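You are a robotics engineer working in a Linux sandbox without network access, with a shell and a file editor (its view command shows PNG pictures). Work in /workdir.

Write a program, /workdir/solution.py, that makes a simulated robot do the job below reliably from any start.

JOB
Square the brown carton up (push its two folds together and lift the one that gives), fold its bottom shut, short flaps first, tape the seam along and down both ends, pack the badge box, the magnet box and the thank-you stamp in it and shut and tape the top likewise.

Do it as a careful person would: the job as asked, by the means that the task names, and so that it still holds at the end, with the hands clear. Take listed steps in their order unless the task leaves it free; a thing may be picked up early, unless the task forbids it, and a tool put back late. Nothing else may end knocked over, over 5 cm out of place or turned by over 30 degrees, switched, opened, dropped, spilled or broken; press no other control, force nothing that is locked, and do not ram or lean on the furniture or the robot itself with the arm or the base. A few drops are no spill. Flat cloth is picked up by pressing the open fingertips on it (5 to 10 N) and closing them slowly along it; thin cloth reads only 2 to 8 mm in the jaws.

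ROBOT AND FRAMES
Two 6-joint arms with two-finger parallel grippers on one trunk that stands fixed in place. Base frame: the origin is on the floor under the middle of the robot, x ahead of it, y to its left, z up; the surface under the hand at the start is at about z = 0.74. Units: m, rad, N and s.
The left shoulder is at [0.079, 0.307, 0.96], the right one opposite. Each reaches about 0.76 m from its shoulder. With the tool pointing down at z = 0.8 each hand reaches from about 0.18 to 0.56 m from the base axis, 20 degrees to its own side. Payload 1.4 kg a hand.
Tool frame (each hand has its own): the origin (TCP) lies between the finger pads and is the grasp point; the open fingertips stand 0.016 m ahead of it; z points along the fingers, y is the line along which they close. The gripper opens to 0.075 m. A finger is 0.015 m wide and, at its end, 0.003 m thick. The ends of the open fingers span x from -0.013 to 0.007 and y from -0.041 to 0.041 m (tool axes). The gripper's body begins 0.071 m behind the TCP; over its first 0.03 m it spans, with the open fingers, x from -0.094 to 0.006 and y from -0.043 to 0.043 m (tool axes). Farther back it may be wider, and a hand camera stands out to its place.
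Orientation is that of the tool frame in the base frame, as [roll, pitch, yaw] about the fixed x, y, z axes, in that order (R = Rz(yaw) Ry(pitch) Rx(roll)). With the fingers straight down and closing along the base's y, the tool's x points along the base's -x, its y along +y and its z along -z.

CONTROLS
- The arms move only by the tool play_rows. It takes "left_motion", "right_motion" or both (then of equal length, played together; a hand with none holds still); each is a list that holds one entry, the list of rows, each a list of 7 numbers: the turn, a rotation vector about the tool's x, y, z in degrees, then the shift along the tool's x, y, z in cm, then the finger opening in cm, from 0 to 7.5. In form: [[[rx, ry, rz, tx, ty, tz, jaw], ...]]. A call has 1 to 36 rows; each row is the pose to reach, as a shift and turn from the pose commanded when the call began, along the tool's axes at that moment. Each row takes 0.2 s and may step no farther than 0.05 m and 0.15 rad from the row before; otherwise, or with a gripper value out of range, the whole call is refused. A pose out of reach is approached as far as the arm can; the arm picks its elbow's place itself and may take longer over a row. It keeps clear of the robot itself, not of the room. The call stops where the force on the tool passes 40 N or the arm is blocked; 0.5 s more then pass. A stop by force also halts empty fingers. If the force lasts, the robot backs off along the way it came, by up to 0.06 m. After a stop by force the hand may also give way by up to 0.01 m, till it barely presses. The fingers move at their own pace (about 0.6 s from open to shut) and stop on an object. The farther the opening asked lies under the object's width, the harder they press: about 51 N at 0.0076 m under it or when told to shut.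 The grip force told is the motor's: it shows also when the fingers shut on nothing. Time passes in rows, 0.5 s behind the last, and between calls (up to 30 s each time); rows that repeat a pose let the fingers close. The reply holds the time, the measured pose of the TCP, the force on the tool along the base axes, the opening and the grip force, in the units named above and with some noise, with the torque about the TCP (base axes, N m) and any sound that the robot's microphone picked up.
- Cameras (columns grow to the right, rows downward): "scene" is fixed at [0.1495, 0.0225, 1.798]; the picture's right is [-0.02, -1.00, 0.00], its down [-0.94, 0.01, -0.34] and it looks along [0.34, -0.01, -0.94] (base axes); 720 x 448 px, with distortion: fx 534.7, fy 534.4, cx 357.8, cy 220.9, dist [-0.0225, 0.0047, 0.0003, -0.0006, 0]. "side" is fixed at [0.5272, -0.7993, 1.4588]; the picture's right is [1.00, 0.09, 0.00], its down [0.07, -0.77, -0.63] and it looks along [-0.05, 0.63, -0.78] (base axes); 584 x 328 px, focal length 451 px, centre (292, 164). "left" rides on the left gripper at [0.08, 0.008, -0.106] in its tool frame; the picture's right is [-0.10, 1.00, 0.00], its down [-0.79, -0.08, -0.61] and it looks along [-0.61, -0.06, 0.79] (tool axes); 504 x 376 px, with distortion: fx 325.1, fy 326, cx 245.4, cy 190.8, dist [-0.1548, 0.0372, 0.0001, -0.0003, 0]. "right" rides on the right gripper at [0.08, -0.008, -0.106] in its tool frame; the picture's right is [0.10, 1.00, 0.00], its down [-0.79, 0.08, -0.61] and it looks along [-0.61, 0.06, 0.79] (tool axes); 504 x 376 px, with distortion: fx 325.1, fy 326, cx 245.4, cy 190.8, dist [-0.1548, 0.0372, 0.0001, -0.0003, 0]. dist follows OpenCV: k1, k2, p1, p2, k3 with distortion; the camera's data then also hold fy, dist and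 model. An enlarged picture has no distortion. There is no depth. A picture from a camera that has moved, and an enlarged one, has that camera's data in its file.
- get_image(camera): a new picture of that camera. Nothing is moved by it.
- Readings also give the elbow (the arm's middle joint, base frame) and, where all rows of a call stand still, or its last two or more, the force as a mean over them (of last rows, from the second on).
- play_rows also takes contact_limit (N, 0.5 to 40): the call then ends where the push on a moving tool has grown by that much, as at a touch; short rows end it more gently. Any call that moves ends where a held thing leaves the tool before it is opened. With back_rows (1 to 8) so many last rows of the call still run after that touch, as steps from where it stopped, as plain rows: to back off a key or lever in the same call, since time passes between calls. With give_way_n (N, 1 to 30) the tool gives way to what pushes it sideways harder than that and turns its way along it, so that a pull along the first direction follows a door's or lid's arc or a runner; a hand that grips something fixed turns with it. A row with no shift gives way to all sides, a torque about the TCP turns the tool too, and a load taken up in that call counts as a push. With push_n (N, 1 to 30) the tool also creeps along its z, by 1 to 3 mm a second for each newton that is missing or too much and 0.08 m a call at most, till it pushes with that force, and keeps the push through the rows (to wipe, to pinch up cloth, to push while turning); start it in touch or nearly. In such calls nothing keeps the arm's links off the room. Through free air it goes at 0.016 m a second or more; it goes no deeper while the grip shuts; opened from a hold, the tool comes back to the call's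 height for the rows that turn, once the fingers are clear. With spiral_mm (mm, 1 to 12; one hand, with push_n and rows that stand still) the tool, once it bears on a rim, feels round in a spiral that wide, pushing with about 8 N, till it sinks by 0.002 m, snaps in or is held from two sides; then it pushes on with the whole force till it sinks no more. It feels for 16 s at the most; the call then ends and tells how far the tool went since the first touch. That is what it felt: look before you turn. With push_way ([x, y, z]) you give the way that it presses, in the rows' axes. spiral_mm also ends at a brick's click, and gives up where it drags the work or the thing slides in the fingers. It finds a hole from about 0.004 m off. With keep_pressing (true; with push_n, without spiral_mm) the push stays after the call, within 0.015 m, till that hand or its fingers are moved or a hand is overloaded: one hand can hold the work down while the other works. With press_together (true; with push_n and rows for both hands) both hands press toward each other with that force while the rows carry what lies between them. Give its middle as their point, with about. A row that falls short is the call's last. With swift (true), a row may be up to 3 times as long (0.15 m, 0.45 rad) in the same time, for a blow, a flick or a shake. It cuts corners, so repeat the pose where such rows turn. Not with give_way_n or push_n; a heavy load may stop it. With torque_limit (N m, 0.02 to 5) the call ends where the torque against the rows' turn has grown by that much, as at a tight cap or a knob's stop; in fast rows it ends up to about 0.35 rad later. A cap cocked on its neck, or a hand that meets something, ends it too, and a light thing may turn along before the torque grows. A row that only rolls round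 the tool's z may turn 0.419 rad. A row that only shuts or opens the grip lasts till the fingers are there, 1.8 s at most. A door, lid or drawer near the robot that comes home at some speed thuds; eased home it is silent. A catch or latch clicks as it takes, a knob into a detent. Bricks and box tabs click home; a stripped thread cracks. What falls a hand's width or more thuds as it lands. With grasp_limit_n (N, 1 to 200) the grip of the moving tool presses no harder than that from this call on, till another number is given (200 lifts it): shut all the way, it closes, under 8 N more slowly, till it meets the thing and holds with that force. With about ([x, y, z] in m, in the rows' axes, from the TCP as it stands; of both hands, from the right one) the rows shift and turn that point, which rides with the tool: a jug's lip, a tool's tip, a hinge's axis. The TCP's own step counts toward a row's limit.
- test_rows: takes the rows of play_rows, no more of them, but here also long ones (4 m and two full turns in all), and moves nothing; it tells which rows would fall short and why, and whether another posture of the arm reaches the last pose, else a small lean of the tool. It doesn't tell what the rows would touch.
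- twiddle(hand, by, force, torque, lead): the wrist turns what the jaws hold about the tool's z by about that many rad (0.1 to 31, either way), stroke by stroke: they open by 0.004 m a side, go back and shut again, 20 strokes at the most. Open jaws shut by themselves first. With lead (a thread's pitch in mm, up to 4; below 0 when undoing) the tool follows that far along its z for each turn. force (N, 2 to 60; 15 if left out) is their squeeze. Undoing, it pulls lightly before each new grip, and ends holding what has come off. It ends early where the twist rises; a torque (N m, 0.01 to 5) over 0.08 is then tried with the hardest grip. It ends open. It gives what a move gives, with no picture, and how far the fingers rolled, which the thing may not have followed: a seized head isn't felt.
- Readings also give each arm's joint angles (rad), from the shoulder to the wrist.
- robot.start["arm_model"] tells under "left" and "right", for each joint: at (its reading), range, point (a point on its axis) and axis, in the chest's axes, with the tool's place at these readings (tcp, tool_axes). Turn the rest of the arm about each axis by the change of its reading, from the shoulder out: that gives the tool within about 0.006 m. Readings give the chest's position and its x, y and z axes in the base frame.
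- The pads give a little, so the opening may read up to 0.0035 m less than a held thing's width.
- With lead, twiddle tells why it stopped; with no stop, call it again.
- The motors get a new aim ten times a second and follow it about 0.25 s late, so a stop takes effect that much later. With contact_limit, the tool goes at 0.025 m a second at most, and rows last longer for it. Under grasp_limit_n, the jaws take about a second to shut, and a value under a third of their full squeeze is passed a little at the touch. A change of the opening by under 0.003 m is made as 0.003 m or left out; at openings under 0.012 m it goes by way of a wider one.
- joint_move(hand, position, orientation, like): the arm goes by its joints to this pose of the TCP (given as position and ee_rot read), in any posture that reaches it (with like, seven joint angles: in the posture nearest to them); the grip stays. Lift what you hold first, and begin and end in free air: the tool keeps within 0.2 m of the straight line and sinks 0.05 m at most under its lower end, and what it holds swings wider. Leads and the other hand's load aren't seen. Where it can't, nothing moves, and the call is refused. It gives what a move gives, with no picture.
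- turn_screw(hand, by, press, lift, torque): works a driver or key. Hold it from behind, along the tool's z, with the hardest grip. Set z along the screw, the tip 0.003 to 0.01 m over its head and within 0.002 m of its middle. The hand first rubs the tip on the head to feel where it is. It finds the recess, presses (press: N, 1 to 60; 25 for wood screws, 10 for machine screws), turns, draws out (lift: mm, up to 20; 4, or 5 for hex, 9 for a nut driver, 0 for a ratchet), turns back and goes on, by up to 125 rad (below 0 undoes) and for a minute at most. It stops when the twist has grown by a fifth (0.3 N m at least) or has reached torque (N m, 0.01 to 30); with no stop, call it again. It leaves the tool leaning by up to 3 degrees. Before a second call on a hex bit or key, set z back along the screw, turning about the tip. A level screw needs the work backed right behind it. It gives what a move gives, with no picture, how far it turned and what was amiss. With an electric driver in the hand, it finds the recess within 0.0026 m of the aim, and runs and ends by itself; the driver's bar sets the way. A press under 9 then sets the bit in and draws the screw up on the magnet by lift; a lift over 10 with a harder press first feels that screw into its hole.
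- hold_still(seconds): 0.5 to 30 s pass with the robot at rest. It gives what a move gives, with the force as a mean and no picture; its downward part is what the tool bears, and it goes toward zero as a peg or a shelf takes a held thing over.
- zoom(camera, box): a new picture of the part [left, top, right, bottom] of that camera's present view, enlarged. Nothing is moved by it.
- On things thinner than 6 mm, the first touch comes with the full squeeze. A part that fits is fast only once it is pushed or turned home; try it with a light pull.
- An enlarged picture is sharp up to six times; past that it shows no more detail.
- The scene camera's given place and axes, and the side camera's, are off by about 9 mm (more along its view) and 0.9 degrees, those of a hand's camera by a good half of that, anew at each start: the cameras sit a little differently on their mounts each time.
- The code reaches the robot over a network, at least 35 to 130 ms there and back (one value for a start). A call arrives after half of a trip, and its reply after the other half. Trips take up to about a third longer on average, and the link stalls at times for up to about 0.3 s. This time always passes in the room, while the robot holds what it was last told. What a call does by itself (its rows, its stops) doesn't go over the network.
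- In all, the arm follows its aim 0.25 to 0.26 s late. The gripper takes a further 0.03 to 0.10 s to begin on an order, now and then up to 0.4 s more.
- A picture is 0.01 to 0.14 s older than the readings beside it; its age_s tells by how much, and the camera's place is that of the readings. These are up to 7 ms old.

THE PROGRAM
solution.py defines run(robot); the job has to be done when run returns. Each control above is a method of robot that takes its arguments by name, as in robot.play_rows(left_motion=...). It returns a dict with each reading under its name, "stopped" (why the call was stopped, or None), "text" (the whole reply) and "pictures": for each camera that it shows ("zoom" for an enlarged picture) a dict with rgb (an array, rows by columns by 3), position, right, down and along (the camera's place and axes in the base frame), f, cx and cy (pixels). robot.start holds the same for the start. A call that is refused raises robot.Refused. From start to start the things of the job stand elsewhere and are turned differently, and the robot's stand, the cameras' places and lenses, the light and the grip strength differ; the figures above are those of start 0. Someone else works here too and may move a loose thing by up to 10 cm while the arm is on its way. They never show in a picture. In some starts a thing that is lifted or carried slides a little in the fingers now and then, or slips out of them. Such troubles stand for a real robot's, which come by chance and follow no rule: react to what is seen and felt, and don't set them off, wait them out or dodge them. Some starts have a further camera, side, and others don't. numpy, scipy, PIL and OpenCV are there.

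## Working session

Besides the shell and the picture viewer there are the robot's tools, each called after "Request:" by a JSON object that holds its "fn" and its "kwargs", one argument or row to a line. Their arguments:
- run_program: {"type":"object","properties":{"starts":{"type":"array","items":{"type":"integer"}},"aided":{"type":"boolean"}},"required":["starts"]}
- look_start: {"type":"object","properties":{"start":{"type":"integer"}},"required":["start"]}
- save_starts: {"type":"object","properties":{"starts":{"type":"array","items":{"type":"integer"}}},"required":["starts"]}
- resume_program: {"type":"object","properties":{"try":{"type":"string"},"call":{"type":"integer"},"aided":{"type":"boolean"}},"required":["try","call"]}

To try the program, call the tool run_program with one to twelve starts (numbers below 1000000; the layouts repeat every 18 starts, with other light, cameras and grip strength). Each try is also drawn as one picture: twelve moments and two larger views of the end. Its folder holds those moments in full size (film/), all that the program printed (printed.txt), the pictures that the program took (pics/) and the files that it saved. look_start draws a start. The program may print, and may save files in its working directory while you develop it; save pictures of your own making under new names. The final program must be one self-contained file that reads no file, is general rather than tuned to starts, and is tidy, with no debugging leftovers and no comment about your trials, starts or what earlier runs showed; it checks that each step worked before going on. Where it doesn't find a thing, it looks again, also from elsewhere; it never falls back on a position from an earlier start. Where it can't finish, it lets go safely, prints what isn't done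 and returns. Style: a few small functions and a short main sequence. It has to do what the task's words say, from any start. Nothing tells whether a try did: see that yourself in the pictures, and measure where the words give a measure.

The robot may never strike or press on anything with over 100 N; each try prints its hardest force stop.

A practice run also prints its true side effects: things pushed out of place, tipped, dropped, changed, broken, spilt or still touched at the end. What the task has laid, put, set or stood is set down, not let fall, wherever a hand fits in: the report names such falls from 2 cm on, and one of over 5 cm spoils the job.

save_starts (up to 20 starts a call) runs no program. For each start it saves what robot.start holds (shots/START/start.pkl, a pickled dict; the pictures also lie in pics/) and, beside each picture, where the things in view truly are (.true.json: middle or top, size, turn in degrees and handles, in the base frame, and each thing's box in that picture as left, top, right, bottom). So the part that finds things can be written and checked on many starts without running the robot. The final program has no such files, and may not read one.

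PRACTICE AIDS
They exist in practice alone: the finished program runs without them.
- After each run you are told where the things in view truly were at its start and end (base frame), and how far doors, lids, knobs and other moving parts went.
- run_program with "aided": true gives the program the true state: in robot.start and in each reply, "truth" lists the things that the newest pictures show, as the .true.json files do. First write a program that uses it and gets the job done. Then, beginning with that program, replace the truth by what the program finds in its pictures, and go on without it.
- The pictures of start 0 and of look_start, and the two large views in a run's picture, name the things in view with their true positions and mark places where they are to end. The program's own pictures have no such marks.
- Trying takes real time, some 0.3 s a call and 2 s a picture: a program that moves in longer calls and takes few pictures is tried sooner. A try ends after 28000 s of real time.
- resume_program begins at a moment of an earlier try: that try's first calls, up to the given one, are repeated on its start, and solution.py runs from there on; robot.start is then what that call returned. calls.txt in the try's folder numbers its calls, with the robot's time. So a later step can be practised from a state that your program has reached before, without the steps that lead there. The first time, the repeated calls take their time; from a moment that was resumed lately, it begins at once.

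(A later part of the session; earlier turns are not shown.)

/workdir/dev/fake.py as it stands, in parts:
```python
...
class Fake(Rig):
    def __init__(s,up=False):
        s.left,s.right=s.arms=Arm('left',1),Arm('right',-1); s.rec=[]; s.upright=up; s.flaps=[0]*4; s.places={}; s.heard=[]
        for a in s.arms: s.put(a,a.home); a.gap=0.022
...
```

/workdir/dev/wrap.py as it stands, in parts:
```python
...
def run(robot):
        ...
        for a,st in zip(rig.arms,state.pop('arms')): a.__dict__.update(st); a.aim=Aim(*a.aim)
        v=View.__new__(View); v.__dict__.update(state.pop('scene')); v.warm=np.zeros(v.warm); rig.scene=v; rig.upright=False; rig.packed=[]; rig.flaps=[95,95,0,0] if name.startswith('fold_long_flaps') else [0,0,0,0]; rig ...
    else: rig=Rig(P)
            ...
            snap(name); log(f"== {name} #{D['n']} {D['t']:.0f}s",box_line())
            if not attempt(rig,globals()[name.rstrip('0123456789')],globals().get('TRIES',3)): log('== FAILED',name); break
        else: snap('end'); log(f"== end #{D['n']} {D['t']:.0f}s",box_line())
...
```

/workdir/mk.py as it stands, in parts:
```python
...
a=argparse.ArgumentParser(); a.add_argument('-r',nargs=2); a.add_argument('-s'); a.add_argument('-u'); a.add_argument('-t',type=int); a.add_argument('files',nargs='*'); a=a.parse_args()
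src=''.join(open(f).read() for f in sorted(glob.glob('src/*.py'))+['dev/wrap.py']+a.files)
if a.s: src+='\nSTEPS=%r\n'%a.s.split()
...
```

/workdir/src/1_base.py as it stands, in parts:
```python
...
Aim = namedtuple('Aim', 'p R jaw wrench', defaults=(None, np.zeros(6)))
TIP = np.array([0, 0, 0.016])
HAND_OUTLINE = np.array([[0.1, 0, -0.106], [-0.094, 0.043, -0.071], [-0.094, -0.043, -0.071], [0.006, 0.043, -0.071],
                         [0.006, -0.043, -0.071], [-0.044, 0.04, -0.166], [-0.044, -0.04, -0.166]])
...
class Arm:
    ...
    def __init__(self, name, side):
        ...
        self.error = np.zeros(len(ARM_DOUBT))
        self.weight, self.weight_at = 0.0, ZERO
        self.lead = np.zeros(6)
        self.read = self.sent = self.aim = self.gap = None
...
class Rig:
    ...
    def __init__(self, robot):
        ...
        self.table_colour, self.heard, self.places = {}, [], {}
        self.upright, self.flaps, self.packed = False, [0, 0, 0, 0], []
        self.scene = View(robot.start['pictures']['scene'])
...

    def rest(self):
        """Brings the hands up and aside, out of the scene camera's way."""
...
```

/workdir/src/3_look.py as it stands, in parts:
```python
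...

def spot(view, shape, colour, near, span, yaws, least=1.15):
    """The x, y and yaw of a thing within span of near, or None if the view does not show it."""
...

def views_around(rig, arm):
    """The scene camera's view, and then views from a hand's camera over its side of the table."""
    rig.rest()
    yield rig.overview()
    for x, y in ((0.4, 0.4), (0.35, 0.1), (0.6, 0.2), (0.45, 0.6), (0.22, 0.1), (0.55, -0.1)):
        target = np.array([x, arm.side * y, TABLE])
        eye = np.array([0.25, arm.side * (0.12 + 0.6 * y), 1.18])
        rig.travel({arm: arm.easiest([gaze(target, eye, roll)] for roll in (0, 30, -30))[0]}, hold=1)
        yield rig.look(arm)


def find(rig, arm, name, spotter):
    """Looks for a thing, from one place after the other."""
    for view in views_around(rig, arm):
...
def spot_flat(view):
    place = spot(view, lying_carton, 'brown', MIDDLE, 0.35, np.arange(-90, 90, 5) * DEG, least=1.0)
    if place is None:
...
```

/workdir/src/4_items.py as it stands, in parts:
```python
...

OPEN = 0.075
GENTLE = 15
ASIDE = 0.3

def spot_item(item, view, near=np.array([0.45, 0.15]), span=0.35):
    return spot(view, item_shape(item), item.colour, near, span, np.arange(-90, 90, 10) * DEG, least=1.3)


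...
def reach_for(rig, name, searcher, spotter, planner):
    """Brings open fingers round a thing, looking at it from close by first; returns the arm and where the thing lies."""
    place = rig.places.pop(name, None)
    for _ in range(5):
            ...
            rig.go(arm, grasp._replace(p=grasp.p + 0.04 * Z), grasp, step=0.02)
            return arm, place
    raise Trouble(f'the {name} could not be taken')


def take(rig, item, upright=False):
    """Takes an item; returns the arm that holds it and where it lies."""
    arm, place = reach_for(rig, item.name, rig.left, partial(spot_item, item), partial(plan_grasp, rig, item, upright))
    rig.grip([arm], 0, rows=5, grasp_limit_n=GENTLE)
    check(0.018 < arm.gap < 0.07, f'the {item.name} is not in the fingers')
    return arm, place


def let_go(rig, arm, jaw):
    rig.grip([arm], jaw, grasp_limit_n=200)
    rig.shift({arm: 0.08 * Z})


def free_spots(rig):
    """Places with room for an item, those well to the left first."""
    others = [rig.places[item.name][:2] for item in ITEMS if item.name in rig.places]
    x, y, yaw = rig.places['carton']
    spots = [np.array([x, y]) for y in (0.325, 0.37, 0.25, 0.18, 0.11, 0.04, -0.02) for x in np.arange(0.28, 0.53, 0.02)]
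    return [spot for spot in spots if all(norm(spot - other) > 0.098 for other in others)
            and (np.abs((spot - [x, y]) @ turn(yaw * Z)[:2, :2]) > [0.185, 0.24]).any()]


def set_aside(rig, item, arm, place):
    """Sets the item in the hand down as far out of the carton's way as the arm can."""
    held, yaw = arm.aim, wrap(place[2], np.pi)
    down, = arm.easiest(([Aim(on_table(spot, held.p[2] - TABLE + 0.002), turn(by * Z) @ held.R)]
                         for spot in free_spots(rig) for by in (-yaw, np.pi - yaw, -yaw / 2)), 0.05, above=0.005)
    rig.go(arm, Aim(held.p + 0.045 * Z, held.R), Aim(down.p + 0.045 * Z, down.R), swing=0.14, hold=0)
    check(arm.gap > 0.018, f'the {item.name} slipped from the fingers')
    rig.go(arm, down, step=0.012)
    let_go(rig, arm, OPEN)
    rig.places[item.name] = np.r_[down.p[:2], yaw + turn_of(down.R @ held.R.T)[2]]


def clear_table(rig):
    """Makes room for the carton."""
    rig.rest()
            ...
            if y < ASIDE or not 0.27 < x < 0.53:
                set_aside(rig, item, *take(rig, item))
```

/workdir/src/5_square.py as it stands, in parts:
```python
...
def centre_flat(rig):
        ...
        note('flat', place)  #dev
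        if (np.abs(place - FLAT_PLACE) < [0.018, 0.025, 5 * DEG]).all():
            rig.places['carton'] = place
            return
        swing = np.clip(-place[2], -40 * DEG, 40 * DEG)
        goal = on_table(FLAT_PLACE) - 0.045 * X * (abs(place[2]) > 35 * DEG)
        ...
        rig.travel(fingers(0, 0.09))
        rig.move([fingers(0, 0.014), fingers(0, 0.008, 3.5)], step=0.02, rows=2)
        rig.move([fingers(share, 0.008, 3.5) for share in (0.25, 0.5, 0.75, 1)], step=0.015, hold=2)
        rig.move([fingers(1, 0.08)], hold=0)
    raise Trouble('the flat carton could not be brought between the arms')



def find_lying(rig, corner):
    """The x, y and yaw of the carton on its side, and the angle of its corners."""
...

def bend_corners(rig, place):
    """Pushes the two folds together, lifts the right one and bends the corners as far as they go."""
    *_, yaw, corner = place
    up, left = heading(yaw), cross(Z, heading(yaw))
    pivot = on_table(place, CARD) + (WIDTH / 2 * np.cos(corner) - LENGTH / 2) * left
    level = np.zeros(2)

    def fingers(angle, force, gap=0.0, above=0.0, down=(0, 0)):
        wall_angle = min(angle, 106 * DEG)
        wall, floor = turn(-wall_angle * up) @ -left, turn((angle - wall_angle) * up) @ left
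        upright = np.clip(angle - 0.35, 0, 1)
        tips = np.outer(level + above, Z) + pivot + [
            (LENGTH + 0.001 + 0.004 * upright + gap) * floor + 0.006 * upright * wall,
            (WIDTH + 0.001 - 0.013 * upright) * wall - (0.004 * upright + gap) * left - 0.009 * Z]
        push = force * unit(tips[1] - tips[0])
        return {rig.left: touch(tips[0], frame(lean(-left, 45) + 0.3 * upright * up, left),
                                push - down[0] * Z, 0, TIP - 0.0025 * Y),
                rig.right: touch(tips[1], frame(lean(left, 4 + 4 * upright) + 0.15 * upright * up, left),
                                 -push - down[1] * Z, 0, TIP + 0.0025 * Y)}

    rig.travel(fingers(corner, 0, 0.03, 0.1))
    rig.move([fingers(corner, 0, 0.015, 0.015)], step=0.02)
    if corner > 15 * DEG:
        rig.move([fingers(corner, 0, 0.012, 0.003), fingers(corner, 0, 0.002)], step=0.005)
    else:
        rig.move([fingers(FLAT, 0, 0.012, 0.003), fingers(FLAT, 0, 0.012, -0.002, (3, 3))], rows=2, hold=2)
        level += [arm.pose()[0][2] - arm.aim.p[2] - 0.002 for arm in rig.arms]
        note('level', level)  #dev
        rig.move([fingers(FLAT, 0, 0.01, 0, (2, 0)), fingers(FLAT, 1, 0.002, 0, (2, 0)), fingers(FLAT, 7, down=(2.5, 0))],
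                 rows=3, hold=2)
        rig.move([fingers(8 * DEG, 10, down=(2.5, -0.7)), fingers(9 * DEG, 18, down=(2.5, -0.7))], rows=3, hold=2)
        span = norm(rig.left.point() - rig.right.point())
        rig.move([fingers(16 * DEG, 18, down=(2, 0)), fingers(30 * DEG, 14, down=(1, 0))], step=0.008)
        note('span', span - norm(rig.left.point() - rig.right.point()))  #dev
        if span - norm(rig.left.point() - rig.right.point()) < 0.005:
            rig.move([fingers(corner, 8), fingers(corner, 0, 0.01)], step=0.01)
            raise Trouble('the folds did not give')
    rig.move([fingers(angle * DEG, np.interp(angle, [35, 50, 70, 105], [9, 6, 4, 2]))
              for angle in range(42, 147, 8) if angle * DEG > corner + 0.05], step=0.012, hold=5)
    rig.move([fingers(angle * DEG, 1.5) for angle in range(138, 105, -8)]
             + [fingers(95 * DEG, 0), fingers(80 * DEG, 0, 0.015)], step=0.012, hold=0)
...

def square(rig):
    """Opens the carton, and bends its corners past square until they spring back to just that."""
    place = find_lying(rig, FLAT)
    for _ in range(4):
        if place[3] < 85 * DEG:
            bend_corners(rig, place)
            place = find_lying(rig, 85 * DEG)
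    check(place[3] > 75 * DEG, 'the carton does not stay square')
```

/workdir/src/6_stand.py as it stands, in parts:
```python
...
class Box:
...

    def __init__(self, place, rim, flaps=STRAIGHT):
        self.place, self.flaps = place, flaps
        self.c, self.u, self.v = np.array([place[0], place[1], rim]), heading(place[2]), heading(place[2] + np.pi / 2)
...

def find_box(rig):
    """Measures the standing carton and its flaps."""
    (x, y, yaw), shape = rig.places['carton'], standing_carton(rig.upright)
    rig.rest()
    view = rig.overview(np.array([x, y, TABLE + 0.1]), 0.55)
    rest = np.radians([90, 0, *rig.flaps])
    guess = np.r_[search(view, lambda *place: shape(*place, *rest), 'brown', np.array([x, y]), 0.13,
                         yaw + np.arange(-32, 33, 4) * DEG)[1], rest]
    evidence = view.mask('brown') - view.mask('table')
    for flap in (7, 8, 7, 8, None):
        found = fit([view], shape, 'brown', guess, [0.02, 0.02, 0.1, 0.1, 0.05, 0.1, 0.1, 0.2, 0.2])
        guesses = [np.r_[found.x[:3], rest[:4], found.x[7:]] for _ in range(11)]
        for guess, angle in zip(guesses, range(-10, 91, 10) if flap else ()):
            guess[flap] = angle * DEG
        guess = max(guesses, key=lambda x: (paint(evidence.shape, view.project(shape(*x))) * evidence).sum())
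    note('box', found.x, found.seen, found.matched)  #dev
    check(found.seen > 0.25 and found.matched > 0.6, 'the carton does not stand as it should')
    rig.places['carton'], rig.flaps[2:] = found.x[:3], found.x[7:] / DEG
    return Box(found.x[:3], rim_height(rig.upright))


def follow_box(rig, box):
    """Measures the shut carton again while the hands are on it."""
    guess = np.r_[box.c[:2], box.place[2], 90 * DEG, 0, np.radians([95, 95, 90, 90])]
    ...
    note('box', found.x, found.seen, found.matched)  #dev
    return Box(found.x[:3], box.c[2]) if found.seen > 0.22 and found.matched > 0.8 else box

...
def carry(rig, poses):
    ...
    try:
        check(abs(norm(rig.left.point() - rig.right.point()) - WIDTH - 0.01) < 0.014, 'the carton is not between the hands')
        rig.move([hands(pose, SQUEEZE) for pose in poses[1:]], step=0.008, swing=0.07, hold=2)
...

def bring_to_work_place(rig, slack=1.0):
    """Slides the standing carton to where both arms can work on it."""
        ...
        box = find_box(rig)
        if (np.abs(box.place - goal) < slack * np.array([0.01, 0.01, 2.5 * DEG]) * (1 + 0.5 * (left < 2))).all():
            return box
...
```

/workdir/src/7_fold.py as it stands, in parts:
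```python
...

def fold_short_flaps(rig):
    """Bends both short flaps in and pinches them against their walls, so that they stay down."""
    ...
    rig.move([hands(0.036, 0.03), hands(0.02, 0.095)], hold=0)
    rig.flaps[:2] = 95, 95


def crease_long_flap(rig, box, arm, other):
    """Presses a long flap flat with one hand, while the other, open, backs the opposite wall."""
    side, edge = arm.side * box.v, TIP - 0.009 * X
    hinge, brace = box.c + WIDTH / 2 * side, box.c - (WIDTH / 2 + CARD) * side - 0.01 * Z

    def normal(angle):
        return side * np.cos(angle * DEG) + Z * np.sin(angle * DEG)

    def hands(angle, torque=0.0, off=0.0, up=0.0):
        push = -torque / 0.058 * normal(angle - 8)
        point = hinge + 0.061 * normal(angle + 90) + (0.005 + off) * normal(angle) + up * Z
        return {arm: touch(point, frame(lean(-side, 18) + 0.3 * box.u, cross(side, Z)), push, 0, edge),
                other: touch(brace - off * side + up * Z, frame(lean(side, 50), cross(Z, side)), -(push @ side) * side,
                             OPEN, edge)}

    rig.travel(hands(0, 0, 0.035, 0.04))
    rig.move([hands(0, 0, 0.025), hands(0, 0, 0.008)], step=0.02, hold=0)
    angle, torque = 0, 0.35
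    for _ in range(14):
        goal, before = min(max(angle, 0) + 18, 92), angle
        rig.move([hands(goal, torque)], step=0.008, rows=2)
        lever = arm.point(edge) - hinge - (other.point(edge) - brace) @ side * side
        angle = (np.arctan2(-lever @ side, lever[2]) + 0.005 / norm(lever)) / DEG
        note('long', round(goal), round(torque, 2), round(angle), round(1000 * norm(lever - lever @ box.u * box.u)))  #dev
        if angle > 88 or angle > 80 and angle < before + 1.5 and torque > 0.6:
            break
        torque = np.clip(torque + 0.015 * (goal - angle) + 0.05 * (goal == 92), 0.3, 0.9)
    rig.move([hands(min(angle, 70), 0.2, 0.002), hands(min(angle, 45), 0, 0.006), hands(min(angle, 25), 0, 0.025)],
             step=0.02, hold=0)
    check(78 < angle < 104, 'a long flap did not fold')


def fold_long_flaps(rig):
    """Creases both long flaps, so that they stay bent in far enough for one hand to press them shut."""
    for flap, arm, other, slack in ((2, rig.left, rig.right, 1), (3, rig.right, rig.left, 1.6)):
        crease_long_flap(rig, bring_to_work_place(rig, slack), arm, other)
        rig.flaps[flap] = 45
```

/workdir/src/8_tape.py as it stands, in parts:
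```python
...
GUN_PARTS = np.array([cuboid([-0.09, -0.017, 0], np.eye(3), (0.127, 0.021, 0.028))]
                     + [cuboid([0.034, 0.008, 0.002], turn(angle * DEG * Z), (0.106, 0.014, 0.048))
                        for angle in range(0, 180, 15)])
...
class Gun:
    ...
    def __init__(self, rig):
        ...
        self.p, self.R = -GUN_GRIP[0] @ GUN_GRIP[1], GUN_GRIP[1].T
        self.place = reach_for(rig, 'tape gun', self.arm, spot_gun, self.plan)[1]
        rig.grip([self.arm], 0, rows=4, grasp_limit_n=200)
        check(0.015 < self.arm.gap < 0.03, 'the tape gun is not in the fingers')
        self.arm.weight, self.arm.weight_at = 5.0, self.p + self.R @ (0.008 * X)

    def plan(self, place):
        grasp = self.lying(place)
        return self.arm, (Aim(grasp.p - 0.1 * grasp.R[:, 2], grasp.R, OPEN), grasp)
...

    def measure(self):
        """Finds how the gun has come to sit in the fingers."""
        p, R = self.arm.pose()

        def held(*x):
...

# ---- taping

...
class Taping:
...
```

```bash
cd /workdir && python3 - <<'E'
exec(open('dev/sub.py').read())
cutsub(6,'def find_box','def follow_box','''def find_box(rig):
    """Measures the standing carton, and how far its long flaps are bent in."""
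    (x, y, yaw), shape = rig.places['carton'], standing_carton(rig.upright)
    rig.rest()
    view = rig.overview(np.array([x, y, TABLE + 0.1]), 0.55)
    evidence, fits = view.mask('brown') - view.mask('table'), []
    for long_flaps in (0, 0), (0, 45), (45, 0), (45, 45), (90, 90):
        rest = np.radians([90, 0, rig.short_flaps, rig.short_flaps, *long_flaps])
        place = search(view, lambda *place: shape(*place, *rest), 'brown', np.array([x, y]), 0.13,
                       yaw + np.arange(-32, 33, 4) * DEG)[1]
        fits.append(fit([view], shape, 'brown', np.r_[place, rest], [0.02, 0.02, 0.1, 0.1, 0.05, 0.1, 0.1, 0.25, 0.25]))
    found = max(fits, key=lambda found: (paint(evidence.shape, view.project(shape(*found.x))) * evidence).sum())
    note('box', found.x, found.seen, found.matched, fits=fits, ev=[(paint(evidence.shape, view.project(shape(*found.x))) * evidence).sum() for found in fits])  #dev
    check(found.seen > 0.25 and found.matched > 0.6, 'the carton does not stand as it should')
    rig.places['carton'] = found.x[:3]
    return Box(found.x[:3], rim_height(rig.upright), found.x[7:] / DEG)


''')
E
cat > /tmp/a.py <<'E'
exec(open('dev/fake.py').read()); exec(open('dev/tb.py').read())
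R={}
def note(k,*a,**kw): R['a']=a; R.update(kw)
for st in (0,1,2,3,17):
    last=None; out=[]
    for f in views(f'90:{st}','find_box'):
        e=f[1]; C,yaw,up,fl=tb(e)
        key=(up,tuple(np.round(np.array(fl)/10)),round(yaw*5))
        if key==last: continue
        last=key; v=getview(f); s=''
        rig=Fake(up); rig.overview=lambda *a:v; rig.places['carton']=np.r_[C[:2]+0.01,yaw+0.03]; rig.short_flaps=95*(fl[0]>45)
        t=time.time()
        try: find_box(rig)
        except Trouble: pass
        x,seen,_=R['a']; ok=np.abs(x[7:]/DEG-fl[2:]).max()<7 and norm(x[:2]-C[:2])<0.005
        print(st,e['n'],'up' if up else '  ',np.round(fl[2:]).astype(int),'ok' if ok else f"BAD {np.round(x[7:]/DEG).astype(int)} e{np.round(1000*(x[:2]-C[:2])).astype(int)}{wrap(x[2]-yaw,np.pi)/DEG:.0f}", np.round([f.seen for f in R['fits']],2), np.round(np.array(R['ev'])/max(R['ev']),3), round(time.time()-t,1))
E
python3 /tmp/a.py
```

```text
0 164    [ 0 -5] ok [0.91 0.46 0.84 0.42 0.37] [1.    0.814 0.704 0.391 0.208] 0.5
0 174    [ 0 -5] ok [0.93 0.41 0.83 0.53 0.38] [1.    0.797 0.878 0.725 0.651] 0.4
0 183    [ 0 -5] ok [0.92 0.39 0.84 0.42 0.38] [1.    0.804 0.876 0.69  0.659] 0.4
0 194    [42 -4] ok [0.72 0.41 0.87 0.61 0.35] [0.901 0.818 1.    0.872 0.761] 0.4
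0 213    [42 19] ok [0.78 0.71 0.91 0.88 0.9 ] [0.879 0.806 1.    0.929 0.878] 0.4
0 309    [53 14] ok [0.83 0.63 1.   0.7  0.64] [0.953 0.975 1.    0.991 0.991] 0.4
0 327    [53 14] ok [0.82 0.59 1.   0.68 0.8 ] [0.942 0.958 1.    0.984 0.93 ] 0.4
0 361    [53 19] ok [0.75 0.74 0.95 0.72 0.73] [0.943 0.972 1.    0.991 0.99 ] 0.4
1 198    [ 0 -6] ok [0.89 0.48 0.71 0.56 0.36] [1.    0.749 0.871 0.469 0.051] 0.4
1 210    [ 0 -6] ok [0.82 0.58 0.71 0.53 0.54] [1.    0.914 0.931 0.679 0.619] 0.4
1 219    [ 0 -6] ok [0.83 0.56 0.7  0.52 0.54] [1.    0.92  0.94  0.701 0.636] 0.4
1 229    [46 -5] ok [0.72 0.5  0.86 0.75 0.75] [0.895 0.879 1.    0.844 0.808] 0.4
1 273    [46 46] ok [0.67 0.76 0.78 0.91 0.92] [0.778 0.904 0.9   1.    0.952] 0.4
1 349    [90 90] ok [0.71 0.77 0.73 0.84 0.94] [0.752 0.868 0.863 0.981 1.   ] 0.4
1 374 up [1 1] ok [0.96 0.62 0.77 0.53 0.61] [1.    0.978 0.994 0.952 0.952] 0.4
1 462 up [0 0] ok [0.92 0.7  0.78 0.58 0.58] [1.    0.97  0.98  0.916 0.923] 0.4
1 473 up [45  0] ok [0.87 0.63 0.94 0.77 0.75] [0.994 0.961 1.    0.958 0.961] 0.4
1 488 up [45 46] ok [0.85 0.91 0.91 0.99 0.92] [0.972 0.994 0.994 1.    0.996] 0.4
1 554 up [90 90] ok [0.84 0.87 0.87 0.93 0.92] [0.971 0.993 0.993 0.998 1.   ] 0.4
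2 130    [ 0 -6] ok [0.87 0.69 0.8  0.61 0.2 ] [1.    0.847 0.824 0.671 0.225] 0.4
2 140    [-1 -6] ok [0.89 0.65 0.79 0.55 0.35] [1.    0.839 0.874 0.714 0.637] 0.4
2 149    [-1 -6] ok [0.91 0.66 0.87 0.59 0.37] [1.    0.841 0.874 0.715 0.641] 0.4
2 159    [43 -5] ok [0.72 0.52 0.87 0.65 0.75] [0.9   0.766 1.    0.867 0.801] 0.4
2 176    [43 19] ok [0.82 0.78 0.95 0.9  0.95] [0.878 0.868 1.    0.989 0.898] 0.4
2 194    [47 19] ok [0.78 0.8  0.92 0.92 0.95] [0.869 0.858 1.    0.989 0.901] 0.4
2 204    [47 19] ok [0.8  0.77 0.94 0.9  0.93] [0.875 0.863 1.    0.988 0.91 ] 0.4
2 220    [47 46] ok [0.59 0.81 0.68 0.93 0.93] [0.841 0.876 0.862 1.    0.926] 0.4
2 304    [43 53] ok [0.68 0.67 0.79 0.94 0.92] [0.756 0.961 0.872 1.    0.933] 0.4
2 440    [90 88] BAD [80 90] e[ 0 -2]0 [0.57 0.64 0.75 0.85 0.94] [0.789 0.921 0.862 0.995 1.   ] 0.4
3 155    [ 0 -4] ok [0.85 0.53 0.8  0.57 0.61] [1.    0.888 0.838 0.591 0.388] 0.4
3 174    [ 0 -4] ok [0.89 0.53 0.89 0.5  0.62] [1.    0.882 0.867 0.748 0.683] 0.4
3 185    [45 -4] ok [0.73 0.5  0.97 0.74 0.77] [0.882 0.825 1.    0.892 0.794] 0.4
17 155    [ 0 -5] ok [0.69 0.63 0.69 0.52 0.03] [1.    0.891 0.871 0.632 0.317] 0.4
17 167    [ 0 -5] ok [0.81 0.68 0.8  0.62 0.61] [1.    0.877 0.863 0.727 0.672] 0.4
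17 176    [ 0 -5] ok [0.83 0.78 0.77 0.66 0.76] [1.    0.816 0.882 0.681 0.679] 0.4
17 187    [19 -4] ok [0.83 0.56 0.77 0.57 0.75] [1.    0.891 0.939 0.827 0.771] 0.4
17 212    [19 18] BAD [19 10] e[ 2 -2]-0 [0.79 0.88 0.79 0.89 0.94] [0.999 0.92  1.    0.851 0.85 ] 0.4
17 221    [46 18] ok [0.69 0.76 0.73 0.86 0.92] [0.873 0.885 1.    0.934 0.912] 0.4
17 268    [46 46] ok [0.56 0.76 0.64 0.87 0.9 ] [0.824 0.886 0.941 1.    0.937] 0.4
```

```bash
cd /workdir && cat > /tmp/b.py <<'E'
exec(open('dev/fake.py').read())
rig=Fake()
for arm in rig.arms[1:]:
  for y in (0.65,0.45,0.2,0.0,-0.2):
    t=np.array([0.42,arm.side*y,TABLE]); print('y',y)
    for ex in (0.25,0.33,0.42):
      for ez in (1.15,1.22):
        eye=np.array([ex,arm.side*(0.12+0.6*y),ez])
        print('  ',ex,ez,[ (r,round(arm.ease([gaze(t,eye,r)]),2)) for r in (0,45,-45,90,-90,135,-135,180) if arm.ease([gaze(t,eye,r)])>0.05])
g=fake_gun(rig)
for slope in (35,45,55,65):
  for x in (0.35,0.39,0.43):
    b=Box(np.array([x,-0.25,17*DEG]),0.8); a=g.over(b,0,0,slope); print(slope,x,round(rig.right.ease([a]),2),a.p.round(3))
E
python3 /tmp/b.py; grep -h -A1 "pic scene follow_box" runs/090*/log.txt runs/088*/log.txt | grep box.*true | cut -c1-120
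```

```text
y 0.65
   0.25 1.15 [(-45, np.float64(0.19)), (90, np.float64(0.21)), (-90, np.float64(0.58)), (135, np.float64(0.52))]
   0.25 1.22 [(-90, np.float64(0.36)), (135, np.float64(0.36))]
   0.33 1.15 [(90, np.float64(0.25)), (-90, np.float64(0.38)), (135, np.float64(0.13))]
   0.33 1.22 [(-90, np.float64(0.07)), (135, np.float64(0.18))]
   0.42 1.15 [(90, np.float64(0.24)), (-135, np.float64(0.28))]
   0.42 1.22 [(-135, np.float64(0.19))]
y 0.45
   0.25 1.15 [(-45, np.float64(0.09)), (90, np.float64(0.19)), (-90, np.float64(0.38)), (135, np.float64(0.51))]
   0.25 1.22 [(-90, np.float64(0.05)), (135, np.float64(0.16))]
   0.33 1.15 [(90, np.float64(0.18)), (-90, np.float64(0.23)), (135, np.float64(0.19))]
   0.33 1.22 [(135, np.float64(0.23))]
   0.42 1.15 [(90, np.float64(0.06)), (-135, np.float64(0.25))]
   0.42 1.22 [(-135, np.float64(0.09))]
y 0.2
   0.25 1.15 [(45, np.float64(0.06)), (90, np.float64(0.31)), (-90, np.float64(0.19)), (135, np.float64(0.14)), (-135, np.float64(0.47))]
   0.25 1.22 [(135, np.float64(0.15)), (-135, np.float64(0.14))]
   0.33 1.15 [(90, np.float64(0.2)), (-90, np.float64(0.17)), (135, np.float64(0.08)), (-135, np.float64(0.19))]
   0.33 1.22 [(135, np.float64(0.07)), (-135, np.float64(0.22))]
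   0.42 1.15 [(135, np.float64(0.19))]
   0.42 1.22 [(135, np.float64(0.08))]
y 0.0
   0.25 1.15 [(45, np.float64(0.17)), (90, np.float64(0.62)), (-90, np.float64(0.2)), (-135, np.float64(0.56))]
   0.25 1.22 [(90, np.float64(0.29)), (-135, np.float64(0.3))]
   0.33 1.15 [(90, np.float64(0.34)), (-90, np.float64(0.23)), (-135, np.float64(0.15))]
   0.33 1.22 [(-135, np.float64(0.2))]
   0.42 1.15 [(-90, np.float64(0.2)), (135, np.float64(0.3))]
   0.42 1.22 [(135, np.float64(0.17))]
y -0.2
   0.25 1.15 [(45, np.float64(0.19)), (90, np.float64(0.44)), (-90, np.float64(0.19)), (-135, np.float64(0.39))]
   0.25 1.22 [(90, np.float64(0.41)), (-135, np.float64(0.46))]
   0.33 1.15 [(90, np.float64(0.48)), (-90, np.float64(0.26)), (-135, np.float64(0.06))]
   0.33 1.22 [(90, np.float64(0.13)), (-135, np.float64(0.12))]
   0.42 1.15 [(-90, np.float64(0.29)), (135, np.float64(0.17))]
   0.42 1.22 [(135, np.float64(0.1))]
35 0.35 0.07 [ 0.218 -0.287  0.938]
35 0.39 0.1 [ 0.258 -0.287  0.938]
35 0.43 0.13 [ 0.298 -0.287  0.938]
45 0.35 0.06 [ 0.243 -0.28   0.959]
45 0.39 0.1 [ 0.283 -0.28   0.959]
45 0.43 0.13 [ 0.323 -0.28   0.959]
55 0.35 0.05 [ 0.271 -0.271  0.976]
55 0.39 0.07 [ 0.311 -0.271  0.976]
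55 0.43 0.08 [ 0.351 -0.271  0.976]
65 0.35 0.02 [ 0.301 -0.262  0.988]
65 0.39 0.02 [ 0.341 -0.262  0.988]
65 0.43 -0.01 [ 0.381 -0.262  0.988]
  box [372 -40] [-2 89 -4 95 95 90 90] 0.66 1.0 true C[373 -38 866] el-90 az-3 W88 B95/97/90/19 T0/0/0/0
  box [372 -39] [-3 88 1 95 95 90 90] 0.82 0.99 true C[373 -35 866] el-90 az-3 W88 B95/94/90/18 T0/0/1/-1
  box [371 -39] [-2 88 1 95 95 90 90] 0.9 0.99 true C[373 -36 866] el-90 az-3 W88 B95/94/90/18 T0/0/1/-1
  box [503 -143] [-22 89 0 95 95 90 90] 0.16 0.93 true C[500 -177 866] el-90 az67 W92 B95/94/90/14 T0/0/-4/0
  box [358 -35] [17 88 0 95 95 90 90] 0.85 0.99 true C[357 -33 866] el-90 az17 W87 B96/98/90/90 T0/0/3/0
  box [358 -36] [17 88 0 95 95 90 90] 0.78 0.95 true C[357 -33 866] el-90 az17 W87 B96/98/90/90 T0/0/2/0
  box [359 -36] [17 88 0 95 95 90 90] 0.85 0.92 true C[357 -33 866] el-90 az17 W87 B96/98/90/90 T0/0/2/0
  box [389 -47] [19 92 0 95 95 90 90] 0.81 0.91 true C[387 -45 792] el90 az19 W87 B93/90/90/90 T97/98/90/90
  box [389 -48] [18 93 0 95 95 90 90] 0.75 0.93 true C[387 -45 792] el90 az19 W87 B93/90/90/90 T98/98/91/90
  box [389 -47] [19 93 0 95 95 90 90] 0.84 0.9 true C[387 -45 792] el90 az19 W87 B93/90/90/90 T98/98/90/90
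  box [363 -34] [17 88 3 95 95 90 90] 0.85 0.99 true C[362 -32 866] el-90 az17 W87 B97/97/90/90 T0/0/2/0
  box [353 -26] [11 88 1 95 95 90 90] 0.88 0.99 true C[351 -24 866] el-90 az11 W87 B97/97/90/90 T0/0/2/0
  box [357 -32] [15 88 2 95 95 90 90] 0.8 0.98 true C[358 -31 866] el-90 az15 W87 B97/97/90/90 T0/0/2/0
  box [354 -13] [16 90 -2 95 95 90 90] 0.03 0.32 true C[355 31 866] el-90 az-16 W92 B97/97/42/90 T0/0/2/1
  box [359 46] [-10 87 -2 95 95 90 90] 0.9 0.99 true C[358 48 866] el-90 az-10 W87 B97/97/90/90 T0/0/1/1
  box [359 46] [-10 87 -2 95 95 90 90] 0.72 0.97 true C[358 48 866] el-90 az-10 W87 B97/97/90/88 T0/0/1/1
  box [364 39] [-13 88 -2 95 95 90 90] 0.84 0.93 true C[364 42 866] el-90 az-13 W87 B97/97/90/90 T0/0/-1/0
  box [387 -50] [18 93 0 95 95 90 90] 0.85 0.99 true C[388 -49 792] el90 az19 W88 B91/90/90/90 T97/100/90/91
  box [387 -51] [18 93 0 95 95 90 90] 0.82 1.0 true C[387 -49 792] el90 az19 W88 B91/90/90/90 T97/100/90/91
  box [386 -51] [18 92 0 95 95 90 90] 0.75 0.92 true C[387 -49 792] el90 az19 W88 B91/90/90/90 T97/100/90/90
```

```bash
cd /workdir && cp -r src /tmp/src_bak_$(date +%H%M) && python3 - <<'E'
exec(open('dev/sub.py').read())
T='/workdir/src/8_tape.py'; U='/workdir/src/8_turn.py'; P='/workdir/src/8_u_pack.py'
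# base
sub(1,"""        self.weight, self.weight_at = 0.0, ZERO
""","""        self.weight, self.weight_at, self.taken_from = 0.0, ZERO, None
""")
sub(1,"self.upright, self.flaps, self.packed = False, [0, 0, 0, 0], []","self.upright, self.short_flaps, self.packed = False, 0, []")
sub(1,"""    def rest(self):""","""    def span(self):
        return norm(self.left.point() - self.right.point())

    def rest(self):""")
# look
sub(3,"least=1.15):","least=1.0):")
sub(3,"np.arange(-90, 90, 5) * DEG, least=1.0)","np.arange(-90, 90, 5) * DEG)")
cutsub(3,"def views_around","def find(",'''def views_around(rig, arm):
    """The scene camera's view, and then more from a hand's camera and from above while that arm is out of the way."""
    rig.rest()
    yield rig.overview()
    for y in (0.2, 0.6, -0.1):
        target, eye = np.array([0.42, arm.side * y, TABLE]), np.array([0.27, arm.side * (0.12 + 0.6 * y), 1.15])
        aim, = arm.easiest([gaze(target, eye, arm.side * roll)] for roll in (90, -90))
        rig.travel({arm: aim._replace(jaw=OPEN)}, hold=1)
        yield rig.overview()
        yield rig.look(arm)


''')
sub(4,"OPEN = 0.075\n","")
sub(1,"TIP = np.array([0, 0, 0.016])\n","OPEN = 0.075\nTIP = np.array([0, 0, 0.016])\n")
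# items
sub(4,"np.arange(-90, 90, 10) * DEG, least=1.3)","np.arange(-90, 90, 10) * DEG,\n                least=1.3 if item is STAMP else 1.0)")
sub(4,'''returns the arm and where the thing lies."""
    place = rig.places.pop''','''returns the arm."""
    place = rig.places.pop''')
sub(4,"""            return arm, place
    raise""","""            rig.places[name] = place
            return arm
    raise""")
cutsub(4,"def take(","def set_aside",'''def take(rig, item, upright=False):
    """Takes an item; returns the arm that holds it."""
    arm = reach_for(rig, item.name, rig.left, partial(spot_item, item), partial(plan_grasp, rig, item, upright))
    rig.grip([arm], 0, rows=5, grasp_limit_n=GENTLE)
    check(0.018 < arm.gap < 0.07, f'the {item.name} is not in the fingers')
    arm.taken_from = arm.aim
    return arm


def let_go(rig, arm, jaw):
    arm.taken_from = None
    rig.grip([arm], jaw, grasp_limit_n=200)


def put_back(rig, arm):
    """Sets what a hand holds down where it was taken from."""
    p, R = arm.taken_from[:2]
    rig.travel({arm: Aim(p + 0.15 * Z, R)})
    rig.go(arm, Aim(p + 0.03 * Z, R), step=0.02)
    rig.go(arm, Aim(p + 0.002 * Z, R), step=0.007)
    arm.weight = 0.0
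    rig.go(arm, Aim(p, R), rows=2)
    let_go(rig, arm, arm.gap + 0.028)
    rig.shift({arm: 0.08 * Z})


def free_spots(rig, item):
    """Places with room for an item, those well to the left first."""
    others = [rig.places[other.name][:2] for other in ITEMS if other is not item and other.name in rig.places]
    x, y, yaw = rig.places['carton']
    spots = [np.array([x, y]) for y in (0.325, 0.37, 0.25, 0.18, 0.11, 0.04, -0.02) for x in np.arange(0.28, 0.53, 0.02)]
    return [spot for spot in spots if all(norm(spot - other) > 0.098 for other in others)
            and (np.abs((spot - [x, y]) @ turn(yaw * Z)[:2, :2]) > [0.185, 0.24]).any()]


''')
sub(4,"def set_aside(rig, item, arm, place):","def set_aside(rig, item, arm):")
sub(4,"held, yaw = arm.aim, wrap(place[2], np.pi)","held, yaw = arm.aim, wrap(rig.places[item.name][2], np.pi)")
sub(4,"in free_spots(rig) for","in free_spots(rig, item) for")
sub(4,"""    let_go(rig, arm, OPEN)
    rig.places""","""    let_go(rig, arm, OPEN)
    rig.shift({arm: 0.08 * Z})
    rig.places""")
sub(4,"set_aside(rig, item, *take(rig, item))","set_aside(rig, item, take(rig, item))")
# square
sub(5,"[0.018, 0.025, 5 * DEG]","[0.018, 0.025, 8 * DEG]")
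sub(5,"fingers(0, 0.014), fingers(0, 0.008, 3.5)","fingers(0, 0.016), fingers(0, 0.011, 3.5)")
sub(5,"fingers(share, 0.008, 3.5)","fingers(share, 0.011, 3.5)")
cutsub(5,"def bend_corners","def square",'''def bend_corners(rig, place):
    """Pushes the two folds together, lifts the right one and bends the corners as far as they go."""
    *_, yaw, corner = place
    up, left = heading(yaw), cross(Z, heading(yaw))
    pivot = on_table(place, CARD) + (WIDTH / 2 * np.cos(corner) - LENGTH / 2) * left
    level = np.zeros(2)

    def fingers(angle, force, gap=0.0, above=0.0, down=(0, 0)):
        wall_angle = min(angle, 106 * DEG)
        wall, floor = turn(-wall_angle * up) @ -left, turn((angle - wall_angle) * up) @ left
        early, late = np.interp(angle, [0.15, 0.5], [1, 0]), np.interp(angle, [0.35, 1.35], [0, 1])
        tips = np.outer(level + above, Z) + pivot + [
            (LENGTH + 0.001 + 0.004 * late + gap) * floor + 0.006 * late * wall,
            (WIDTH + 0.001 - 0.013 * late) * wall - (0.004 * late + gap) * left - (0.009 - 0.0075 * early) * Z]
        push = force * unit(tips[1] - tips[0])
        return {rig.left: touch(tips[0], frame(lean(-left, 45) + 0.3 * late * up, left),
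                                push - down[0] * Z, 0, TIP - 0.0025 * Y),
                rig.right: touch(tips[1], frame(lean(left, 4 + 18 * early + 4 * late) + 0.15 * late * up, left),
                                 -push - down[1] * Z, 0, TIP + 0.0025 * Y)}

    def folds_give(force):
        rig.move([fingers(FLAT, 7, down=(2.5, 0))], step=0.008, rows=3, hold=2)
        flat = rig.span()
        note('span', flat)  #dev
        check(abs(flat - LENGTH - WIDTH) < 0.025, 'the folds are not between the fingers')
        rig.move([fingers(8 * DEG, 10, down=(2.5, -0.7)), fingers(9 * DEG, force, down=(2.5, -0.7))], rows=3, hold=2)
        flat = rig.span()
        rig.move([fingers(16 * DEG, force, down=(2, 0)), fingers(30 * DEG, force - 4, down=(1, 0))], step=0.008)
        note('span', force, flat, rig.span())  #dev
        return flat - rig.span() > 0.005

    rig.travel(fingers(corner, 0, 0.03, 0.1))
    rig.move([fingers(corner, 0, 0.015, 0.015)], step=0.02)
    if corner > 15 * DEG:
        rig.move([fingers(corner, 0, 0.012, 0.003), fingers(corner, 0, 0.002)], step=0.005)
    else:
        rig.move([fingers(FLAT, 0, 0.012, (0.003, -0.0045)), fingers(FLAT, 0, 0.012, (-0.002, -0.0095), (3, 3))],
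                 rows=2, hold=2)
        level += [arm.pose()[0][2] - arm.aim.p[2] - 0.002 for arm in rig.arms]
        note('level', level)  #dev
        rig.move([fingers(FLAT, 0, 0.01, 0, (2, 0)), fingers(FLAT, 1, 0.002, 0, (2, 0))], rows=3, hold=0)
        if not any(map(folds_give, (18, 23, 28))):
            rig.move([fingers(corner, 8), fingers(corner, 0, 0.01)], step=0.01)
            raise Trouble('the folds did not give')
    rig.move([fingers(angle * DEG, np.interp(angle, [35, 50, 70, 105], [9, 6, 4, 2]))
              for angle in range(42, 147, 8) if angle * DEG > corner + 0.05], step=0.012, hold=5)
    rig.move([fingers(angle * DEG, 1.5) for angle in range(138, 105, -8)]
             + [fingers(95 * DEG, 0), fingers(80 * DEG, 0, 0.015)], step=0.012, hold=0)
    rig.shift({arm: 0.04 * arm.side * left + 0.04 * Z for arm in rig.arms})


''')
cutsub(5,"    place = find_lying(rig, FLAT)","    check(place[3]",'''    place = find_lying(rig, FLAT)
    for _ in range(4):
        if place[3] < 15 * DEG:
            place[:3] = centre_flat(rig)
        if place[3] < 85 * DEG:
            bend_corners(rig, place)
            place = find_lying(rig, 85 * DEG)
''')
sub(5,"""            rig.places['carton'] = place
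            return
""","""            rig.places['carton'] = place
            return place
""")
sub(5,"between the arms')\n\n\n\n","between the arms')\n\n\n")
# stand
sub(6,"def __init__(self, place, rim, flaps=STRAIGHT):\n        self.place, self.flaps = place, flaps","def __init__(self, place, rim, long_flaps=(90, 90)):\n        self.place, self.long_flaps = place, long_flaps")
sub(6,", fits=fits, ev=[(paint(evidence.shape, view.project(shape(*found.x))) * evidence).sum() for found in fits])",")")
sub(6,"abs(norm(rig.left.point() - rig.right.point()) - WIDTH","abs(rig.span() - WIDTH")
sub(6,"def bring_to_work_place(rig, slack=1.0):","def bring_to_work_place(rig):")
sub(6,"< slack * np.array([0.01, 0.01, 2.5 * DEG]) * (1 + 0.5 * (left < 2)))","< np.array([0.01, 0.01, 2.5 * DEG]) * (1 + 0.5 * (left < 3)))")
sub(6,'''"""Measures the shut carton again while the hands are on it."""''','''"""Measures the shut carton again while the hands are on it; None if it is not about there."""''')
sub(6,"found.matched > 0.8 else box","found.matched > 0.8 else None")
# fold
sub(7,'''def fold_short_flaps(rig):''','''def short_flap_light(rig, box):
    """How bright it is beside each short wall, against the table: dark inside the carton, bright on a folded flap."""
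    view = rig.overview(box.c, 0.55)
    u, v = np.meshgrid(np.arange(0.055, 0.095, 0.004), np.arange(-0.015, 0.016, 0.005))
    places = (view.project(box.at(end * u[..., None], v[..., None], -0.008)) for end in (1, -1))
    return np.array([np.median(sample(view.light, pixels)) for pixels in places]) / np.median(
        view.light[view.mask('table') > 0.5])


def fold_short_flaps(rig):''')
sub(7,"""    box = bring_to_work_place(rig)

    def hands(inward""","""    box = bring_to_work_place(rig)
    before = short_flap_light(rig, box)

    def hands(inward""")
sub(7,"""    rig.flaps[:2] = 95, 95
""","""    rig.short_flaps = 95
    after = short_flap_light(rig, find_box(rig))
    note('light', before, after)  #dev
    check((after > np.minimum(1.25 * before, 0.6)).all(), 'a short flap does not stay down')
""")
cutsub(7,"def crease_long_flap",None,'''def crease_long_flap(rig, box, arm, other):
    """Presses a long flap flat with one hand, while the other, open, backs the opposite wall."""
    side, edge = arm.side * box.v, TIP - 0.009 * X
    hinge, brace = box.c + WIDTH / 2 * side, box.c - (WIDTH / 2 + CARD) * side - 0.01 * Z
    angle, torque, reach = 0, 0.35, 0.061

    def normal(angle):
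        return side * np.cos(angle * DEG) + Z * np.sin(angle * DEG)

    def hands(angle, torque=0.0, off=0.0, up=0.0):
        push = -torque / 0.058 * normal(np.interp(angle, [12, 60, 92], [0, 42, 88]))
        point = hinge + reach * normal(angle + 90) + (0.005 + off) * normal(angle) + up * Z
        return {arm: touch(point, frame(lean(-side, 18) + 0.3 * box.u, cross(side, Z)), push, 0, edge),
                other: touch(brace - off * side + up * Z, frame(lean(side, 50), cross(Z, side)), -(push @ side) * side,
                             OPEN, edge)}

    rig.travel(hands(0, 0, 0.035, 0.04))
    rig.move([hands(0, 0, 0.025), hands(0, 0, 0.008)], step=0.02, hold=0)
    for _ in range(20):
        goal, before = min(max(angle, 0) + 12, 92), angle
        rig.move([hands(goal, torque)], step=0.008, rows=2)
        lever = arm.point(edge) - hinge - (other.point(edge) - brace) @ side * side
        radius = np.hypot(lever @ side, lever[2])
        angle = (np.arctan2(-lever @ side, lever[2]) + 0.005 / radius) / DEG
        note('long', round(goal), round(torque, 2), round(1000 * reach), round(angle), round(1000 * radius))  #dev
        if angle > 88 or angle > 80 and angle < before + 1.5 and torque > 0.6:
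            break
        torque = np.clip(torque + 0.015 * (goal - angle) + 0.05 * (goal == 92), 0.3, 0.9)
        reach = np.clip(reach + 0.8 * (0.06 - radius), 0.055, 0.085)
    reach = 0.061
    rig.move([hands(min(angle, 70), 0.2, 0.002), hands(min(angle, 45), 0, 0.006), hands(min(angle, 25), 0, 0.025)],
             step=0.02, hold=0)


def fold_long_flaps(rig):
    """Creases both long flaps, so that they stay bent in far enough for one hand to press them shut."""
    for left in range(4, -1, -1):
        box = bring_to_work_place(rig)
        if min(box.long_flaps) > 34:
            return
        check(left, 'a long flap does not stay bent')
        crease_long_flap(rig, box, *(rig.arms if box.long_flaps[0] <= 34 else rig.arms[::-1]))
''')
# tape
sub(T,"""        self.place = reach_for(rig, 'tape gun', self.arm, spot_gun, self.plan)[1]
""","""        reach_for(rig, 'tape gun', self.arm, spot_gun, self.plan)
        self.home = rig.places.setdefault('gun home', rig.places['tape gun'])
""")
sub(T,"""        self.arm.weight, self.arm.weight_at = 5.0, self.p + self.R @ (0.008 * X)
""","""        self.arm.weight, self.arm.weight_at = 5.0, self.p + self.R @ (0.008 * X)
        self.arm.taken_from = self.lying(self.home)
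        rig.go(self.arm, *(self.lying(rig.places['tape gun'], height) for height in (0.03, 0.15)), step=0.02, hold=0)
""")
sub(T,'''    def measure(self):
        """Finds how the gun has come to sit in the fingers."""
''','''    def measure(self):
        """Holds the gun low over bare table and finds how it has come to sit in the fingers."""
        self.rig.travel({self.arm: self.over(Box([0.41, -0.25, 17 * DEG], 0.8), 0, 0, 48)}, hold=2)
''')
cutsub(T,"        check(self.arm.gap > 0.015 and found.seen","# ---- taping",'''        check(self.arm.gap > 0.015, 'the tape gun has slipped')
        if found.seen > 0.35 and found.matched > 0.6:
            self.p, self.R = held(*found.x)
            self.arm.taken_from = self.lying(self.home)


''')
sub(T,"[0.034, 0.008, 0.002]","[0.034, 0.008, 0.004]")
cutsub(T,"def lay_tape","def bare_length",'''def lay_tape(rig, gun):
    box = find_box(rig)
    hold_flaps(rig, box)
    box = follow_box(rig, box)
    check(box and (np.abs(box.place - WORK_PLACES[rig.upright]) < [0.025, 0.025, 7 * DEG]).all(), 'the carton has moved')
    gun.measure()
    rig.travel({gun.arm: gun.over(box, 0.06, 0.06, 50, v=-0.2)}, {gun.arm: gun.over(box, 0.09, 0.08, 55, v=-0.1)})
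    taping = Taping(rig, gun, box)
    taping.far_wall()
    taping.seam(0.1, 0.075)
    leave_flaps(rig, box)
    taping.follow()
    taping.seam(0.062, -0.09)
    taping.follow()
    taping.near_wall()
    taping.cut()
    rig.rest()


''')
sub(T,"""    def far_wall(self):""","""    def follow(self):
        self.box = follow_box(self.rig, self.box) or self.box

    def far_wall(self):""")
cutsub(T,"    gun = Gun(rig)\n",None,'''    fold_long_flaps(rig)
    lay_tape(rig, Gun(rig))
    put_back(rig, rig.right)
    rig.places['tape gun'] = rig.places.pop('gun home')
    check_tape(rig)
''')
sub(U,"rig.upright, rig.flaps = True, [0, 0, 0, 0]","rig.upright, rig.short_flaps = True, 0")
# pack
cutsub(P,"        arm, place = take","    raise",'''        arm = take(rig, item, upright=True)
        along = heading(rig.places[item.name][2])
        if arm is rig.left and arm.aim.R[2, 2] < -0.999 and abs(arm.aim.R[:, 0] @ along) > 0.99:
            return arm
        set_aside(rig, item, arm)
''')
cutsub(P,"def put_in","def pack",'''def put_in(rig, slot):
    item = slot.item
    arm = take_upright(rig, item)
    rig.shift({arm: 0.09 * Z})
    way = way_in(find_box(rig), slot, arm.taken_from.p[2] - TABLE)
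    check(arm.ease(way) > -0.15, 'the carton is out of reach')
    rig.travel({arm: way[0]}, hold=1)
    check(arm.gap > 0.018, f'the {item.name} slipped from the fingers')
    try:
        rig.go(arm, *way[1:3], step=0.015)
        rig.settle([arm])
        rig.go(arm, way[3], step=0.008)
        note('in', rig.look(arm) and item.name)  #dev
        check(arm.pose()[0][2] < way[3].p[2] + 0.02, f'the {item.name} does not go down into the carton')
        let_go(rig, arm, item.size[1] + 0.008)
    finally:
        if arm.gap < 0.018 or not arm.taken_from:
            rig.packed.append(item.name)
    rig.go(arm, *way[2::-1], step=0.02, hold=0)


''')
cutsub(9,"def back_off","def attempt",'''def back_off(rig):
    """Frees both hands, puts back what they hold, and brings them up and aside."""
    failures = Trouble, rig.robot.Refused
    for arm in rig.arms:
        if arm.gap < 0.015 or not arm.taken_from:
            arm.weight = 0.0
            with suppress(*failures):
                let_go(rig, arm, arm.gap + 0.01)
    rig.withdraw()
    for arm in sorted(rig.arms, key=lambda arm: bool(arm.taken_from)):
        for _ in range(3):
            if arm.taken_from:
                with suppress(*failures):
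                    put_back(rig, arm)
        with suppress(*failures):
            rig.swing(arm, arm.home)


''')
sub(9,"tries=3","tries=4")
sub(9,"       ('lay the carton ready', centre_flat),\n","")
sub(9,"clear_table centre_flat square","clear_table square")
sub('dev/wrap.py',"rig.flaps=[95,95,0,0] if name.startswith('fold_long_flaps') else [0,0,0,0];","rig.short_flaps=95 if name.startswith(('fold_long_flaps','tape')) else 0;")
sub('dev/wrap.py',"get('TRIES',3)","get('TRIES',4)")
sub('dev/fake.py',"s.flaps=[0]*4","s.short_flaps=0")
E
grep -n "flaps\b" src/*.py | grep "rig.flaps"; python3 -m pyflakes --version 2>/dev/null; ./mk.py -r 90:4 square -u stand
```

```text
090_start4 call 108
```

```bash
cd /workdir && sed -i 's/\[0.034, 0.008, 0.004\]/[0.034, 0.008, 0.005]/' src/8_tape.py && ./mk.py -r 90:4 square -u fold_long_flaps
```

```text
090_start4 call 108
```

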